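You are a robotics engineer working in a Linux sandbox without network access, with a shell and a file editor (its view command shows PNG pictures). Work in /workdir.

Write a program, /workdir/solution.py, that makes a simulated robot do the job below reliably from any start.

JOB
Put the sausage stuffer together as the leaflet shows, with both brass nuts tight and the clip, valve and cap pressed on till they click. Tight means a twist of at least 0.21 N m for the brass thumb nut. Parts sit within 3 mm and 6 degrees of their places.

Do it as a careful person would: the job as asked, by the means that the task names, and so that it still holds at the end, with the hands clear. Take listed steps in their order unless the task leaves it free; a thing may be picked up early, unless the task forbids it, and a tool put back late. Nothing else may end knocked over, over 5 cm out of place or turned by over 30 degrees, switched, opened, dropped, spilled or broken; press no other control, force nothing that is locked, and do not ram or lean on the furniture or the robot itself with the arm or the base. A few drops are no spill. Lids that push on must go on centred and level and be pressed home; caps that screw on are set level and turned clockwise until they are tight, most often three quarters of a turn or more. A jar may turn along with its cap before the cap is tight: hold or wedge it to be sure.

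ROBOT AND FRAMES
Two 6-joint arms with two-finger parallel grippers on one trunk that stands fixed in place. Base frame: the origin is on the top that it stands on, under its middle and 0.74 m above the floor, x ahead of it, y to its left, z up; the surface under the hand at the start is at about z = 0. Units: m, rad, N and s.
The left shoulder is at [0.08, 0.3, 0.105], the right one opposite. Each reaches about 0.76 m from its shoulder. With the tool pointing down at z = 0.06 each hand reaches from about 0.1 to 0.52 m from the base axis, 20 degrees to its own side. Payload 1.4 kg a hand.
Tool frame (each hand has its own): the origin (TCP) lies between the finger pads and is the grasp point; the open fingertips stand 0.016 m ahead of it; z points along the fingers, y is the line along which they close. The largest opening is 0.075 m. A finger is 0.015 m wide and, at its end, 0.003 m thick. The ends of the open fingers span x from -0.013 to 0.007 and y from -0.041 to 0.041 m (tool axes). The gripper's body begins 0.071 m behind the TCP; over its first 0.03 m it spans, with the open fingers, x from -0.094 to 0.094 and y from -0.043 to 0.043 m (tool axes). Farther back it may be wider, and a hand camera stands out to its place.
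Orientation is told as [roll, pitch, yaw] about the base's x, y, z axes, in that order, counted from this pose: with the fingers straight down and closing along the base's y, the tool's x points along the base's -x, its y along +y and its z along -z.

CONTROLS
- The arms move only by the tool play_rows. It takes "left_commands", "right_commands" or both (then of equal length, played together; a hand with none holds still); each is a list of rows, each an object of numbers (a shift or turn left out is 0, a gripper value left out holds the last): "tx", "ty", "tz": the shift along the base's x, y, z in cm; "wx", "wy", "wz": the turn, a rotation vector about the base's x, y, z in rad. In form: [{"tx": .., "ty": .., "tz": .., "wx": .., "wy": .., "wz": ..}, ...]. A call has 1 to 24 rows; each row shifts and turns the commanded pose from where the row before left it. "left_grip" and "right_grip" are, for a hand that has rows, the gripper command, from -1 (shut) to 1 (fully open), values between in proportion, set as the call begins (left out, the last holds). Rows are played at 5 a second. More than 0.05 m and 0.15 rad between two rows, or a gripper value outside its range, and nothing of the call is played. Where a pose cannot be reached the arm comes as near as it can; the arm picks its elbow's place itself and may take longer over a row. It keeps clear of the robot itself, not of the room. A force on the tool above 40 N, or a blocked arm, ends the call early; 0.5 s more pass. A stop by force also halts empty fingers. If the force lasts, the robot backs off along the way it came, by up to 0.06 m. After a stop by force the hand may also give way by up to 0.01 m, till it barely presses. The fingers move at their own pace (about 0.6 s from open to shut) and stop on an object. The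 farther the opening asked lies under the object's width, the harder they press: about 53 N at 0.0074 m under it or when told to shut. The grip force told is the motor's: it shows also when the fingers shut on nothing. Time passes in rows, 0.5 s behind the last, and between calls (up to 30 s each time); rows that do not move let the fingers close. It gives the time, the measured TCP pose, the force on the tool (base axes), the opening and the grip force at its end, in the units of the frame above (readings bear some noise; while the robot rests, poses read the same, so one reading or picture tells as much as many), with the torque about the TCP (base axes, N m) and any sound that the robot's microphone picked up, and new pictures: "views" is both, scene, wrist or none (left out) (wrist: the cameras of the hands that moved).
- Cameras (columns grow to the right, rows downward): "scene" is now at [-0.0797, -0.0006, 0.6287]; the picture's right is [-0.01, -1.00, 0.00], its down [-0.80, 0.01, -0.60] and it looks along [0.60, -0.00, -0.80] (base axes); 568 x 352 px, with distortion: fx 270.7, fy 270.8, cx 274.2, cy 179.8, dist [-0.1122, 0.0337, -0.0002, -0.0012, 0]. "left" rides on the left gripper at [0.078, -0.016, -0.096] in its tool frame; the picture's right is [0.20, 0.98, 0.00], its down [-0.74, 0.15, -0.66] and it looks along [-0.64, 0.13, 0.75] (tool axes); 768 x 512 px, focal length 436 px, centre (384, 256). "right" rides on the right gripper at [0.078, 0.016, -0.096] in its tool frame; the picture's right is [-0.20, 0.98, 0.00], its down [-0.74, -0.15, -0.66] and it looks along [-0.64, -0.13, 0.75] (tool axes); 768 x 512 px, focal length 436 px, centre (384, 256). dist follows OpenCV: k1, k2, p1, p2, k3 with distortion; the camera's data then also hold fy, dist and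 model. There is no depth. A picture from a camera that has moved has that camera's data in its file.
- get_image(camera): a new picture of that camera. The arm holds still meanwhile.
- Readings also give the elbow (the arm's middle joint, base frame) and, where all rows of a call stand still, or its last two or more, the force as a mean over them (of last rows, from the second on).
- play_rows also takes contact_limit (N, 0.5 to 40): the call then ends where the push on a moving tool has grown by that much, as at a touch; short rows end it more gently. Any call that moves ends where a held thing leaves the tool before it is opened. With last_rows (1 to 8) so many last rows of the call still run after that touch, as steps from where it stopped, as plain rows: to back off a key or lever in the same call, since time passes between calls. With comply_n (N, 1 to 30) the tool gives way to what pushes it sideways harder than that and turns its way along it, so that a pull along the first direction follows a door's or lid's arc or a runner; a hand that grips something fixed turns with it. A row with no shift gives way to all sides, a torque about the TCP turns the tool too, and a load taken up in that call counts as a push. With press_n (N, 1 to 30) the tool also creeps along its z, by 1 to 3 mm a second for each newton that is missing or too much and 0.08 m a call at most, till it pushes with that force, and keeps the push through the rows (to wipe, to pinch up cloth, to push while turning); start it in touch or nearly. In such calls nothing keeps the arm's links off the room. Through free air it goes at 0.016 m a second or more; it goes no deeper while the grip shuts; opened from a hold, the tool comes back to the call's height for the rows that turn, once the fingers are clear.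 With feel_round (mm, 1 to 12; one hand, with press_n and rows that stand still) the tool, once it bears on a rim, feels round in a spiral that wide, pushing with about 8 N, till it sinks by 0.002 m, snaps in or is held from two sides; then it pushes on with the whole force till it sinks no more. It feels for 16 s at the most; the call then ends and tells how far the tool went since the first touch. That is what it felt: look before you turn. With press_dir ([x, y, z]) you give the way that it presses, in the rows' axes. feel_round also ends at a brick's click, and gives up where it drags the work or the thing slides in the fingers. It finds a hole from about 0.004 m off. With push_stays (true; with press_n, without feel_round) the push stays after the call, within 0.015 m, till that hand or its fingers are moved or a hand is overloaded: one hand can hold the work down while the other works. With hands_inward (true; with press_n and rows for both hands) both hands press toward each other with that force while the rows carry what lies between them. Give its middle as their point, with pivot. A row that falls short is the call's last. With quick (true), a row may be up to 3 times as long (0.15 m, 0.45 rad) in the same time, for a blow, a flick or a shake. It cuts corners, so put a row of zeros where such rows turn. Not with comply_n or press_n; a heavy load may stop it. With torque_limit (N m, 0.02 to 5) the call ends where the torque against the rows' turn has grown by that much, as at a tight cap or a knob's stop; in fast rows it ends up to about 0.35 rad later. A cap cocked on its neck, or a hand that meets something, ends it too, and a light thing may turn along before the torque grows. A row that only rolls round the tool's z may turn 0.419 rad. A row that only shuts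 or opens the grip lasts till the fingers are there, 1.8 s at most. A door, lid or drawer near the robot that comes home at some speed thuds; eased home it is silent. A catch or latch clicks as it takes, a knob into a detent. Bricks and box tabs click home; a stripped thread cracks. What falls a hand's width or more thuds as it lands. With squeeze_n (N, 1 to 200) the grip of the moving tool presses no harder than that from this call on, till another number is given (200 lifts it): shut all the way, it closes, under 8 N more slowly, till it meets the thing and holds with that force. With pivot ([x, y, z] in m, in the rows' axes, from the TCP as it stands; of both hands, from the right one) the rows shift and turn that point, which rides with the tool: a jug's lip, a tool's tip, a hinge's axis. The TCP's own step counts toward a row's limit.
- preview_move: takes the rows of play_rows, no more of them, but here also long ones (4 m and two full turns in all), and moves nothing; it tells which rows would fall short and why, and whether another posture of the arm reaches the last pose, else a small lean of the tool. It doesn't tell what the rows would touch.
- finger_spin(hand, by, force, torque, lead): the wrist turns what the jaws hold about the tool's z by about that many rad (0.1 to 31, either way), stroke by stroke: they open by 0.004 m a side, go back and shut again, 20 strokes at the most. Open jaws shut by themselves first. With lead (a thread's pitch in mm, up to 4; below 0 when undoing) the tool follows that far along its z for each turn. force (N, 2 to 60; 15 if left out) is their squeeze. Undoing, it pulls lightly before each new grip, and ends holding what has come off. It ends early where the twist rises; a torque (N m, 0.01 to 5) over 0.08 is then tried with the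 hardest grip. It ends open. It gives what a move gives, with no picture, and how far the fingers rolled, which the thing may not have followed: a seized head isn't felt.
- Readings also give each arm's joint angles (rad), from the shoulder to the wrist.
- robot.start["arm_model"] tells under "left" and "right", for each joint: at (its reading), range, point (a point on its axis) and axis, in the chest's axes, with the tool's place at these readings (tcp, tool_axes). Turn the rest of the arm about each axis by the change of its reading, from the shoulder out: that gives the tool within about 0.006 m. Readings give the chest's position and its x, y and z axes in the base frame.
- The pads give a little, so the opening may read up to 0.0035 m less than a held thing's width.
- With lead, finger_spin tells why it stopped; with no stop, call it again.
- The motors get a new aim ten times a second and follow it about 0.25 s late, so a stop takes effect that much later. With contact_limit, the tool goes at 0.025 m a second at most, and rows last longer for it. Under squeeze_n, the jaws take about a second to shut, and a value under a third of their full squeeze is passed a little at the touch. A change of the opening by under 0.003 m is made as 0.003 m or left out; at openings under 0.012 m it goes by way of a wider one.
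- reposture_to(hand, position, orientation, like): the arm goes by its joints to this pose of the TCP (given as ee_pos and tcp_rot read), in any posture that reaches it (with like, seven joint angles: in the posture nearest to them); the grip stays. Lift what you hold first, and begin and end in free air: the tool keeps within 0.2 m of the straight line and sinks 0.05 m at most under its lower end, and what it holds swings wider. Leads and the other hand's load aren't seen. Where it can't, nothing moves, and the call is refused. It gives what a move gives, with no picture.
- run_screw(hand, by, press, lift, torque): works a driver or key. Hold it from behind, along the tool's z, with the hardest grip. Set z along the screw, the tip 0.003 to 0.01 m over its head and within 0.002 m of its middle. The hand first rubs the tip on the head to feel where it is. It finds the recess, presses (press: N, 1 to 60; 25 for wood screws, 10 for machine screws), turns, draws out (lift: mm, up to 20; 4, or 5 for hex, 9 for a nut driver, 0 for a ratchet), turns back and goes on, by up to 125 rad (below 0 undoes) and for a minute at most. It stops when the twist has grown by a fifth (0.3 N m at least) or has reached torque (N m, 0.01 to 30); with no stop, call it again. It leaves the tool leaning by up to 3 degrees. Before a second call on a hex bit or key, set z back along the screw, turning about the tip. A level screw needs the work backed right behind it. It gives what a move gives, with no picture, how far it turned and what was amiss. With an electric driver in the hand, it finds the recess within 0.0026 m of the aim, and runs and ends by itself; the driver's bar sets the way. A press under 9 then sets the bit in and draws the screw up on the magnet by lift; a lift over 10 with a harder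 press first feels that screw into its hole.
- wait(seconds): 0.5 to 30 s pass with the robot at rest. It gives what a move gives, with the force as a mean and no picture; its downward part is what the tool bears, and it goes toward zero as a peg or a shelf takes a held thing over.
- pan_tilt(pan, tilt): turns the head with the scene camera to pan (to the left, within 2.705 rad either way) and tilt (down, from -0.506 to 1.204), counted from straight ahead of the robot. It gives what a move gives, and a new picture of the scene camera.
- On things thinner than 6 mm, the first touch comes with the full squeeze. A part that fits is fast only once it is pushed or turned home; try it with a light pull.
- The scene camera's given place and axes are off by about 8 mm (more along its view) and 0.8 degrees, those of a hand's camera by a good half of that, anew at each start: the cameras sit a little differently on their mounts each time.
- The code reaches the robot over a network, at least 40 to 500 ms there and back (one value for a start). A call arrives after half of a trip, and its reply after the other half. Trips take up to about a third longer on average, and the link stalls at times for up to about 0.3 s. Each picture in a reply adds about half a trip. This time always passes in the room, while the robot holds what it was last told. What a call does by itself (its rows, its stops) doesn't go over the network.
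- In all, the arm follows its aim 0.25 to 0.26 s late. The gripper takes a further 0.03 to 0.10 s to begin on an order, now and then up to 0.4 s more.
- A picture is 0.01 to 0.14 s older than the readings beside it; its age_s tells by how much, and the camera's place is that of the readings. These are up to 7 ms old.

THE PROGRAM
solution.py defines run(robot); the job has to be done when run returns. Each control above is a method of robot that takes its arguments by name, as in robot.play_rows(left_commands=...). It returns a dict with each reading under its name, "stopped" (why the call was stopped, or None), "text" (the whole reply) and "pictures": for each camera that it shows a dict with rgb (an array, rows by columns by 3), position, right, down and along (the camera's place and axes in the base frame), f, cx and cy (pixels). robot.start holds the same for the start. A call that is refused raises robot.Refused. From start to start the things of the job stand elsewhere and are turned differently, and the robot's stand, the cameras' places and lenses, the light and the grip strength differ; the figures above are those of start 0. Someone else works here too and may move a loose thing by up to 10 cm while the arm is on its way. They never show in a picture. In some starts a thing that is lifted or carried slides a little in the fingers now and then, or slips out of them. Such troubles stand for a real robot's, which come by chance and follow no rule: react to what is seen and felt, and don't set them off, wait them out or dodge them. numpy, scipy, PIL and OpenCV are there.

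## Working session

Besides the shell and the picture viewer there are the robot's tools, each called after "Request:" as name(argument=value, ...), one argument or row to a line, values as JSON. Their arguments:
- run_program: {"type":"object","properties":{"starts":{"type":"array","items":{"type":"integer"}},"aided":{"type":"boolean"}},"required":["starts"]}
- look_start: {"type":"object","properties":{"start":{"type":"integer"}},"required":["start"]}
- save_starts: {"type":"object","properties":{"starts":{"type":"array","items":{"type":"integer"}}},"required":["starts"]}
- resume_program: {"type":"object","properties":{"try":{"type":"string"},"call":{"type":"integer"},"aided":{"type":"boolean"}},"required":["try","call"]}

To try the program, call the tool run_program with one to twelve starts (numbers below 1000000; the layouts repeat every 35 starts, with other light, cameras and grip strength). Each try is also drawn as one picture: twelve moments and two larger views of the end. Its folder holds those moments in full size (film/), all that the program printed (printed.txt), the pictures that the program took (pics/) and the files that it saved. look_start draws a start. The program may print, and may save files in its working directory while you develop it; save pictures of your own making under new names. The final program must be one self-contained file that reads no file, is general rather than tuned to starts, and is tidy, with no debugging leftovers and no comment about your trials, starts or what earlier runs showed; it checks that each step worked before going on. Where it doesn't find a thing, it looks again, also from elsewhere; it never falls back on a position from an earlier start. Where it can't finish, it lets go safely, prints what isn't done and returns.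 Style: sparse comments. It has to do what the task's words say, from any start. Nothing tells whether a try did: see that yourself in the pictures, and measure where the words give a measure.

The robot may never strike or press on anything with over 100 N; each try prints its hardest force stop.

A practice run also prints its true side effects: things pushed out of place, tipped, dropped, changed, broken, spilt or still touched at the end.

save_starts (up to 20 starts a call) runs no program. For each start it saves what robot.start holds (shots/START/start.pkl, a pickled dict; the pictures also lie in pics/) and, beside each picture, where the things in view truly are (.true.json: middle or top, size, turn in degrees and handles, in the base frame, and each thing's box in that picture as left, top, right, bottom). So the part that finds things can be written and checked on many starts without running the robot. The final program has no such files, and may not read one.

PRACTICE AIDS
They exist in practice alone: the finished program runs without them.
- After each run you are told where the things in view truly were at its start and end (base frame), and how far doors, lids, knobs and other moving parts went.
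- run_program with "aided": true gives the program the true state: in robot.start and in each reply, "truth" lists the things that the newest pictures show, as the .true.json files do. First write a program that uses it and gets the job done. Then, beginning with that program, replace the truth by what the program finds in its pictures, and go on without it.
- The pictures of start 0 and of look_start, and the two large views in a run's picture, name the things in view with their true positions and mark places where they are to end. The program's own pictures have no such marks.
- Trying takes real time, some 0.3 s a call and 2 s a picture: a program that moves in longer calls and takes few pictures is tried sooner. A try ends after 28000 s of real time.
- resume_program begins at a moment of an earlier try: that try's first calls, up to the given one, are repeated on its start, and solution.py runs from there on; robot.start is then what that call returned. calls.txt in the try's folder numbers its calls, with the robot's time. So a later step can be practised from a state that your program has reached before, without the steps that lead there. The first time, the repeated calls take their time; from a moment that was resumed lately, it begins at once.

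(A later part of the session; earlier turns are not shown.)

```bash
cd /workdir; wc -l src/*.py; cat src/a_geometry.py src/b_shapes.py
```

```text
   241 src/a_geometry.py
   152 src/b_shapes.py
   116 src/d_arm.py
   159 src/e_filter.py
   358 src/f_vision.py
   195 src/g_motion.py
   303 src/h_world.py
   258 src/i_find.py
   367 src/j_plan.py
    86 src/k_steps.py
   492 src/m_handle.py
   275 src/n_job.py
  3002 total
"""Assembles the sausage stuffer: model-based vision, planned grasps and guarded insertions."""
import collections
import functools
import itertools
import re

import cv2
import numpy as np
from scipy import ndimage
from scipy.sparse import csgraph
from scipy.spatial import cKDTree

MM = 1e-3
DEG = np.pi / 180
EX, EY, EZ = np.eye(3)


# ---------------------------------------------------------------- poses

def norm(v):
    return np.sqrt(np.einsum('...i,...i->...', v, v))


def unit(v):
    v = np.asarray(v, float)
    return v / np.maximum(np.linalg.norm(v, axis=-1, keepdims=True), 1e-12)


def rot(w):
    return cv2.Rodrigues(np.asarray(w, float))[0]


def rotvec(R):
    w = np.array([R[2, 1] - R[1, 2], R[0, 2] - R[2, 0], R[1, 0] - R[0, 1]]) / 2
    angle = np.arctan2(norm(w), (np.trace(R) - 1) / 2)
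    return unit(w) * angle if angle < 3 else cv2.Rodrigues(np.array(R))[0].ravel()


def about_axis(k, angle):
    i, j = (k + 1) % 3, (k + 2) % 3
    R = np.zeros(np.shape(angle) + (3, 3))
    R[..., k, k] = 1
    R[..., i, i] = R[..., j, j] = np.cos(angle)
    R[..., j, i] = np.sin(angle)
    R[..., i, j] = -R[..., j, i]
    return R


rx, ry, rz = (functools.partial(about_axis, k) for k in range(3))


def pose(p=(0, 0, 0), R=np.eye(3)):
    T = np.zeros(np.broadcast_shapes(np.shape(p)[:-1], np.shape(R)[:-2]) + (4, 4))
    T[..., :3, :3], T[..., :3, 3], T[..., 3, 3] = R, p, 1
    return T


def inv(T):
    return np.linalg.inv(T)


def apply(T, points):
    return np.asarray(points) @ T[:3, :3].T + T[:3, 3]


def shifted(T, d):
    return pose(T[..., :3, 3] + d, T[..., :3, :3])


def turned(T, w, about):
    R = rot(w)
    return pose(about + R @ (T[:3, 3] - about), R @ T[:3, :3])


def skew(v):
    return np.array([[0, -v[2], v[1]], [v[2], 0, -v[0]], [-v[1], v[0], 0]])


def arc_factor(w):
    angle, W = max(norm(w), 1e-4), skew(w)
    return np.eye(3) + (1 - np.cos(angle)) / angle ** 2 * W + (angle - np.sin(angle)) / angle ** 3 * W @ W


def nudge(twist):
    return pose(arc_factor(twist[3:]) @ twist[:3], rot(twist[3:]))


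def twist_between(A, B):
    """The twist, in A's axes, for which A @ nudge(twist) is B."""
    D = inv(A) @ B
    w = rotvec(D[:3, :3])
    return np.r_[np.linalg.solve(arc_factor(w), D[:3, 3]), w]


def blend(A, B, t):
    R = rot(t * rotvec(B[:3, :3] @ A[:3, :3].T)) @ A[:3, :3]
    return pose(A[:3, 3] + t * (B[:3, 3] - A[:3, 3]), R)


def line(A, B, step, turn=0.08):
    """Poses from just after A up to B."""
    count = max(norm(B[:3, 3] - A[:3, 3]) / step, norm(twist_between(A, B)[3:]) / turn, 1)
    return [blend(A, B, t) for t in np.linspace(0, 1, int(np.ceil(count)) + 1)[1:]]


def spread(shift, turn):
    """Covariance of a twist from deviations in mm and degrees."""
    return np.diag(np.r_[np.broadcast_to(shift, 3) * MM, np.broadcast_to(turn, 3) * DEG] ** 2)


def adjoint(T):
    A = np.zeros((6, 6))
    A[:3, :3] = A[3:, 3:] = T[:3, :3]
    A[:3, 3:] = skew(T[:3, 3]) @ T[:3, :3]
    return A


def swing(a, b):
    """The shortest turn, as a rotation vector, that takes direction a to b."""
    w = np.cross(a, b)
    return unit(w) * np.arctan2(norm(w), np.dot(a, b))


def wrap(a):
    return (a + np.pi) % (2 * np.pi) - np.pi


# ---------------------------------------------------------------- meshes

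def filleted(corners, steps=4):
    """Turns (x, y[, radius]) corners into a polyline with arcs."""
    out = []
    for i, c in enumerate(corners):
        p = np.array(c[:2], float)
        if len(c) < 3:
            out.append(p)
            continue
        a, b = (unit(np.array(corners[k % len(corners)][:2]) - p) for k in (i - 1, i + 1))
        half = np.arccos(a @ b) / 2
        centre = p + unit(a + b) * c[2] / np.sin(half)
        u, v = (p + d * c[2] / np.tan(half) - centre for d in (a, b))
        out += [centre + c[2] * unit(u + (v - u) * t) for t in np.linspace(0, 1, steps + 1)]
    return np.array(out)


def lathe(profile, at=(0, 0, 0), R=np.eye(3), n=36):
    """A turned solid; the (r, z) profile runs out along the foot and up the outside."""
    a = np.arange(n) * 2 * np.pi / n
    rings = [np.c_[r * np.cos(a), r * np.sin(a), np.full(n, z)] for r, z in filleted(profile)]
    return np.array(rings) @ R.T + at


def slab(width, depth, corner, profile, at=(0, 0, 0), R=np.eye(3)):
    """A rounded rectangle swept along an (inset, z) profile; an inset of 99 closes it."""
    rings = []
    for inset, z in filleted(profile):
        w, d = max(width / 2 - inset, 1e-3), max(depth / 2 - inset, 1e-3)
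        r = min(corner, w / 2, d / 2)
        loop = filleted([(w, -d, r), (w, d, r), (-w, d, r), (-w, -d, r)])
        rings.append(np.c_[loop, np.full(len(loop), z)])
    return np.array(rings) @ R.T + at


def prism(outline, z0, z1, at=(0, 0, 0), R=np.eye(3)):
    loop = filleted(outline)
    middle = np.tile(loop.mean(0), (len(loop), 1))
    rings = [np.c_[xy, np.full(len(loop), z)] for xy, z in ((middle, z0), (loop, z0), (loop, z1), (middle, z1))]
    return np.array(rings) @ R.T + at


def box(x0, x1, y0, y1, z0, z1):
    (x0, x1), (y0, y1) = sorted((x0, x1)), sorted((y0, y1))
    return prism([(x1, y0), (x1, y1), (x0, y1), (x0, y0)], z0, z1)


class Mesh:
    """Quads and edges of some lofts, given in mm as (colour, rings) pairs."""

    def __init__(self, lofts):
        quads, normals, ends, sides, colours = [], [], [], [], []
        for colour, G in lofts:
            G = G * MM
            H = np.roll(G, -1, 1)
            N = unit(np.cross(H[1:] - G[:-1], G[1:] - H[:-1]))
            quads.append(np.stack([G[:-1], H[:-1], H[1:], G[1:]], 2).reshape(-1, 4, 3))
            normals.append(N.reshape(-1, 3))
            colours += [colour] * len(normals[-1])
            rim = np.concatenate([np.zeros_like(N[:1]), N, np.zeros_like(N[:1])])
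            for a, b, m, n in ((G, H, rim[:-1], rim[1:]), (G[:-1], G[1:], np.roll(N, 1, 1), N)):
                ends.append(np.stack([a, b], 2).reshape(-1, 2, 3))
                sides.append(np.stack([m, n], 2).reshape(-1, 2, 3))
        self.quads, self.normals = np.concatenate(quads), np.concatenate(normals)
        self.ends, self.sides = np.concatenate(ends), np.concatenate(sides)
        self.colours = np.array(colours)
        self.area = norm(np.cross(self.quads[:, 2] - self.quads[:, 0], self.quads[:, 3] - self.quads[:, 1])) / 2
        self.real = norm(self.ends[:, 1] - self.ends[:, 0]) > 0.05 * MM
        self.crease = (self.sides[:, 0] * self.sides[:, 1]).sum(1) < np.cos(33 * DEG)
        self.vertices = np.unique(self.quads.reshape(-1, 3).round(5), axis=0)
        self.centre = (self.vertices.min(0) + self.vertices.max(0)) / 2
        self.radius = norm(self.vertices - self.centre).max()

    def surface(self, step):
        """Evenly spread surface points with their normals and colours."""
        q = self.quads
        nu = np.ceil(np.maximum(norm(q[:, 1] - q[:, 0]), norm(q[:, 2] - q[:, 3])) / step * 1.5).astype(int)
        nv = np.ceil(np.maximum(norm(q[:, 3] - q[:, 0]), norm(q[:, 2] - q[:, 1])) / step * 1.5).astype(int)
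        count = nu * nv * (self.area > 1e-9)
        face = np.repeat(np.arange(len(q)), count)
        k = np.arange(len(face)) - np.repeat(np.cumsum(count) - count, count)
        u, v = ((k % nu[face] + 0.5) / nu[face])[:, None], ((k // nu[face] + 0.5) / nv[face])[:, None]
        p = (q[face, 0] * (1 - u) + q[face, 1] * u) * (1 - v) + (q[face, 3] * (1 - u) + q[face, 2] * u) * v
        cells = np.c_[np.floor(p / step), np.round(0.7 * self.normals[face])].astype(int)
        keep = np.unique(cells, axis=0, return_index=True)[1]
        return p[keep], self.normals[face[keep]], self.colours[face[keep]]

    def outline(self, eye):
        """Edges that show as lines from a point in the mesh's own frame."""
        facing = (self.sides * (eye - self.ends[:, :1])).sum(2) > 0
        contour = facing[:, 0] != facing[:, 1]
        return np.flatnonzero(self.real & (contour | (self.crease & facing.any(1))))

    def first_hit(self, T, rays):
        """Depth at which camera rays (z = 1) meet the mesh, posed at T in the camera's frame."""
        depth = np.full(len(rays), np.inf)
        centre = apply(T, self.centre)
        near = np.flatnonzero(norm(np.cross(unit(rays), centre)) < self.radius)
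        if not len(near):
            return depth
        eye = inv(T)[:3, 3]
        offset = (self.normals * (self.quads[:, 0] - eye)).sum(1)
        front = (offset < 0) & (self.area > 1e-9)
        q = self.quads[front] - eye
        walls = np.cross(np.roll(q, -1, 1), q).astype(np.float32)
        d = rays[near] @ T[:3, :3]
        inside = np.ones((len(d), len(q)), bool)
        for k in range(4):
            inside &= d.astype(np.float32) @ walls[:, k].T >= -1e-11
        i, j = np.nonzero(inside)
        t = offset[front][j] / np.minimum((d[i] * self.normals[front][j]).sum(1), -1e-9)
        np.minimum.at(depth, near[i], t)
        return depth


# ---------------------------------------------------------------- parts

RED, STEEL, MEAT, WHITE, BLUE, BRASS, BLACK, WOOD, PAPER, TABLE, HOLE = range(11)
FRONT = rx(np.pi / 2)
UPRIGHT, ON_SIDE, UPSIDE_DOWN = np.eye(3), rx(np.pi / 2), rx(np.pi)
ALL_ROUND = rz(np.arange(24) * 15 * DEG)
HALF_TURN = rz(np.array([0, np.pi]))
SLANTS = ry(np.array([-90, -67, -45, -22, 22, 45, 67, 90]) * DEG) @ EX
VENT = np.array([24.4, 0, 18])

# Where to pinch a part (mm): the middle, the closing axis, the width, and half the faces' length and height
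Site = collections.namedtuple('Site', 'centre axis width half_length half_height cost rough', defaults=[0, False])


class Shape:
    """A part's looks and bulk, the turns that leave it alike, how it can lie and where it can be pinched."""

    def __init__(self, lofts, alike=(UPRIGHT,), rests=(UPRIGHT,), sites=(), lean=180, glare=0.1, key=None, rough=()):
        self.mesh, self.glare = Mesh(lofts), glare * MM
        self.rough_sites = [self.rough_site(axis) for axis in rough]
        self.alike, self.round, self.sites, self.lean = pose(R=np.array(alike)), len(alike) > 4, sites, lean
        self.rests = [pose(-(self.mesh.vertices @ R[2]).min() * EZ, R) for R in rests]
        self.cell = np.clip(self.mesh.radius / 30, 2.5 * MM, 6 * MM)
        skin = self.mesh.surface(self.cell / 2.5)[0]
        self.tree, self.corner = cKDTree(skin), skin.min(0) - 0.08
        empty = np.ones(np.ceil((skin.max(0) + 0.08 - self.corner) / self.cell).astype(int), bool)
        empty[tuple(((skin - self.corner) / self.cell).astype(int).T)] = False
        self.field = (ndimage.distance_transform_edt(empty) * self.cell).astype(np.float32)
        self.cloud = self.mesh.surface(np.clip(self.mesh.radius / 10, 3 * MM, 8 * MM))[0]
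        self.corners = np.array(list(itertools.product(*zip(skin.min(0), skin.max(0)))))
        self.patches = self.mesh.surface(self.mesh.radius / 12)
        self.key, point = key or (lofts[0][0], self.patches[0][self.patches[2] == lofts[0][0]].mean(0) / MM)
        self.key_point = np.multiply(point, MM)

    def rough_site(self, axis):
        """A pinch across the whole part, which may turn it but gets it out of a corner."""
        reach = (self.mesh.vertices - self.mesh.centre) @ axis
        centre = self.mesh.centre + axis * (reach.max() + reach.min()) / 2
        return Site(centre / MM, axis, round(np.ptp(reach) / MM), 3, 3, 5 + 4 * abs(axis[0] * axis[2]), True)

    def angle_between(self, A, B):
        """How far two poses are turned from each other, short of the turns that leave the part alike."""
        traces = np.einsum('nij,ij->n', self.alike[:, :3, :3], A[:3, :3].T @ B[:3, :3])
        return np.arccos(np.clip(A[:3, 2] @ B[:3, 2] if self.round else (traces.max() - 1) / 2, -1, 1))

    def distance(self, points):
        cells = np.clip(((points - self.corner) / self.cell).astype(int), 0, np.array(self.field.shape) - 1)
        d = self.field[cells[..., 0], cells[..., 1], cells[..., 2]]
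        near = d < 2.1 * self.cell
        d[near] = self.tree.query(points[near])[0]
        return d


def frame_shape():
    ring = [[(r * np.cos(a), r * np.sin(a), z) for r, z in ((39.7, 14), (39.7, 25.8), (46, 25.8), (46, 14))]
            for a in np.linspace(-54.6, 234.6, 56) * DEG]
    rim = [[(x * (37.1 + out), y * (26.3 + out) - 115, z) for x, y in ((1, -1), (1, 1), (-1, 1), (-1, -1))]
           for out, z in ((3.3, 14), (3.3, 17.2), (0, 17.2), (0, 14))]
    post = [(12, 14), (12, 17.8), (9, 20.1), (9, 144), (3.7, 144), (3.7, 170), (2.5, 171.3), (0, 171.3)]
    lofts = [(RED, slab(179.7, 209.6, 4.1, [(120, 1.4), (0, 1.4, 4.2), (0, 14, 4.2), (120, 14)], at=(0, -45, 0))),
             (RED, np.array(ring)), (RED, np.array(rim))]
    for s in (-1, 1):
        lofts += [(RED, box(s * 23.5, s * 29.8, -51.7, -34.3, 14, 27.4)), (STEEL, lathe(post, at=(s * 70, 0, 0)))]
    return Shape(lofts, glare=0.3)


def barrel_shape():
    lofts = [(MEAT, lathe([(37.3, 95), (37.3, 71), (0, 71)], n=72)),
             (STEEL, lathe([(0, 0), (39.5, 0), (39.5, 95), (37.3, 95)], n=72)),
             (STEEL, box(-22, 22, -45.4, -33, 3.5, 41)), (STEEL, box(-22, 22, -53.4, -45.4, 3.5, 6.5))]
    for s in (-1, 1):
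        lofts += [(STEEL, box(s * 18, s * 22.1, -53.4, -45.4, 6.5, 41)),
                  (STEEL, box(s * 13.5, s * 18, -53.4, -50.6, 6.5, 39))]
    return Shape(lofts, sites=[Site(R @ (38.4, 0, 85), R @ EX, 2.2, 1, 10) for R in ALL_ROUND],
                 lean=40, glare=0.4, key=(MEAT, (0, 0, 95)))


def horn_shape():
    flange = prism([(16.9 * x, 16.9 * y, 4.5) for x, y in ((1, -1), (1, 1), (-1, 1), (-1, -1))], 0, 4, R=FRONT)
    tube = lathe([(12.6, 4), (8.05, 32.5), (6.6, 86), (5.4, 86), (5.4, 60)], R=FRONT)
    return Shape([(WHITE, flange), (WHITE, tube)], ry(np.arange(4) * np.pi / 2), (rx(7.2 * DEG), rx(-np.pi / 2)),
                 [Site((0, -24, 0), EX, 21, 8, 0), Site((0, -44, 0), EX, 16, 10, 0, 1.5)])


def clip_shape():
    lofts = [(BLACK, slab(52, 14.6, 1.9, [(99, 8.9), (0, 8.9), (0, 17.7, 1.9), (99, 17.7)]))]
    lofts += [(BLACK, box(s * 22.7, s * 26, -7.15, 7.15, 0, 8.9)) for s in (-1, 1)]
    return Shape(lofts, HALF_TURN, (UPRIGHT, ON_SIDE, UPSIDE_DOWN), [Site((0, 0, 9), EX, 52, 6, 8)],
                 rough=[EY, EZ, -EZ])


def piston_shape():
    return Shape([(WHITE, lathe([(0, 0), (36, 0, 1.5), (36, 6)], n=64)), (BLUE, lathe([(36, 6), (36, 11)], n=64)),
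                  (WHITE, lathe([(36, 11), (36, 18, 1), (11, 18)], n=64)),
                  (WHITE, lathe([(11, 18), (11, 36), (4.9, 36), (4.9, 18)])),
                  (HOLE, lathe([(3.05, 0), (3.05, -18)], at=VENT, n=20))],
                 sites=[Site((0, 0, 28), R @ EX, 22, 0, 8) for R in ALL_ROUND[:12]], lean=50)


def yoke_shape():
    lofts = [(RED, box(-86, 86, -15.9, 15.9, 0.3, 9.7)), (RED, box(-19.8, 33.8, -21.9, 21.9, 10, 45)),
             (STEEL, lathe([(9, 22), (9, 43.9), (0, 43.9)], at=(16, 0, 28.2), R=FRONT)),
             (STEEL, box(11.4, 20.6, -67.9, -43.9, 23.6, 32.8))]
    lofts += [(HOLE, lathe([(r, z), (r, 0)], at=(x, 0, 0), n=24))
              for x, r, z in ((-70, 4.9, 9.7), (70, 4.9, 9.7), (0, 6.5, 45))]
    return Shape(lofts, lean=60, sites=[Site((7, -3, 33), EX, 53.6, 10, 12), Site((-5, 0, 35), EY, 43.8, 10, 10, 0.4)])


def crank_shape():
    socket = [[(5.2 * x, y, 5.2 * z) for x, z in ((1, -1), (1, 1), (-1, 1), (-1, -1))] for y in (0, -22)]
    grip = [(0, 19.8), (5.4, 19.8), (10.3, 27.2), (10.3, 60.6), (5.85, 65), (0, 65)]
    return Shape([(STEEL, lathe([(0, 0), (11, 0), (11, 22), (0, 22)], R=FRONT)), (HOLE, np.array(socket)),
                  (STEEL, box(8, 77.7, -19.8, -15.7, -6.4, 6.4)), (BLACK, lathe(grip, at=(70, 0, 0), R=FRONT))],
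                 rests=(UPRIGHT, ry(np.pi)), glare=0.4, key=(BLACK, (70, -43, 0)),
                 sites=[Site((33, -17.7, 0), EY, 4.2, 12, 6.4), Site((70, -43, 0), EX, 20.6, 14, 0, 2)])


def rod_shape():
    profile = [(0, 0), (4.5, 0), (4.5, 21), (5.8, 24), (5.8, 115), (6, 116), (6, 129, 1), (0, 129)]
    return Shape([(STEEL, lathe(profile, n=20))], ALL_ROUND, (ON_SIDE,), [Site((0, 0, 120), EX, 12, 0, 8)], glare=0.4,
                 rough=[EX])


def board_shape():
    return Shape([(WOOD, slab(269.6, 67.3, 2, [(150, 0), (0, 0), (0, 10, 1.5), (150, 10)])),
                  (WOOD, lathe([(15.9, 10), (15.9, 34), (5, 34), (5, 10)], at=(-105, 0, 0))),
                  (WOOD, lathe([(8, 10), (8, 17), (3, 17), (3, 10)], at=(-52.5, 0, 0)))], key=(WOOD, (0, 0, 10)))


@functools.lru_cache()
def shapes():
    lying = (UPRIGHT, ON_SIDE, UPSIDE_DOWN)
    pan = [(99, 0), (0, 0, 1.5), (0, 10), (0.25, 13.7), (1.9, 13.7), (2, 2, 1.5), (99, 2)]
    valve = [(0, -4.8), (2.2, -4.8), (2.75, -3.8), (2.75, 0), (7, 0), (7, 15.6, 1.9), (0, 15.6)]
    nut = [(3.9, 0), (11, 0), (11, 5.1), (13.6, 5.1), (13.6, 15.6), (11.8, 18), (3.9, 18), (3.9, 0)]
    cap = [(6, 0), (11, 0), (11, 21.1, 6.9), (0, 21.1)]
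    sheet = slab(420, 297, 1, [(250, -2), (0, -2), (0, 0), (250, 0)], at=rx(63 * DEG) @ (0, 148.5, 0), R=rx(63 * DEG))
    return dict(
        frame=frame_shape(), barrel=barrel_shape(), horn=horn_shape(), clip=clip_shape(), piston=piston_shape(),
        yoke=yoke_shape(), crank=crank_shape(), rod=rod_shape(), board=board_shape(),
        leaflet=Shape([(PAPER, sheet)], glare=3),
        pan=Shape([(STEEL, slab(72, 50, 4.7, pan))], HALF_TURN, lean=60, glare=0.8,
                  sites=[Site((0, 0, 8), EY, 50, 12, 6), Site((34.8, 0, 8), EX, 2.4, 8, 6, 1),
                         Site((0, 23.8, 8), EY, 2.4, 12, 6, 1), Site((-34.8, 0, 8), EX, 2.4, 8, 6, 1),
                         Site((0, -23.8, 8), EY, 2.4, 12, 6, 1)]),
        valve=Shape([(BLUE, lathe(valve, n=24))], ALL_ROUND, lying[1:], [Site((0, 0, 7.5), EX, 14, 0, 7)],
                    rough=SLANTS),
        nut=Shape([(BRASS, lathe(nut))], ALL_ROUND, lying, [Site((0, 0, 10.4), EX, 27.4, 0, 5.3)], glare=0.25,
                  rough=SLANTS[[0, -1]]),
        cap=Shape([(BLACK, lathe(cap))], ALL_ROUND, lying, [Site((0, 0, 8.5), EX, 22, 0, 8.5)], rough=SLANTS))
```

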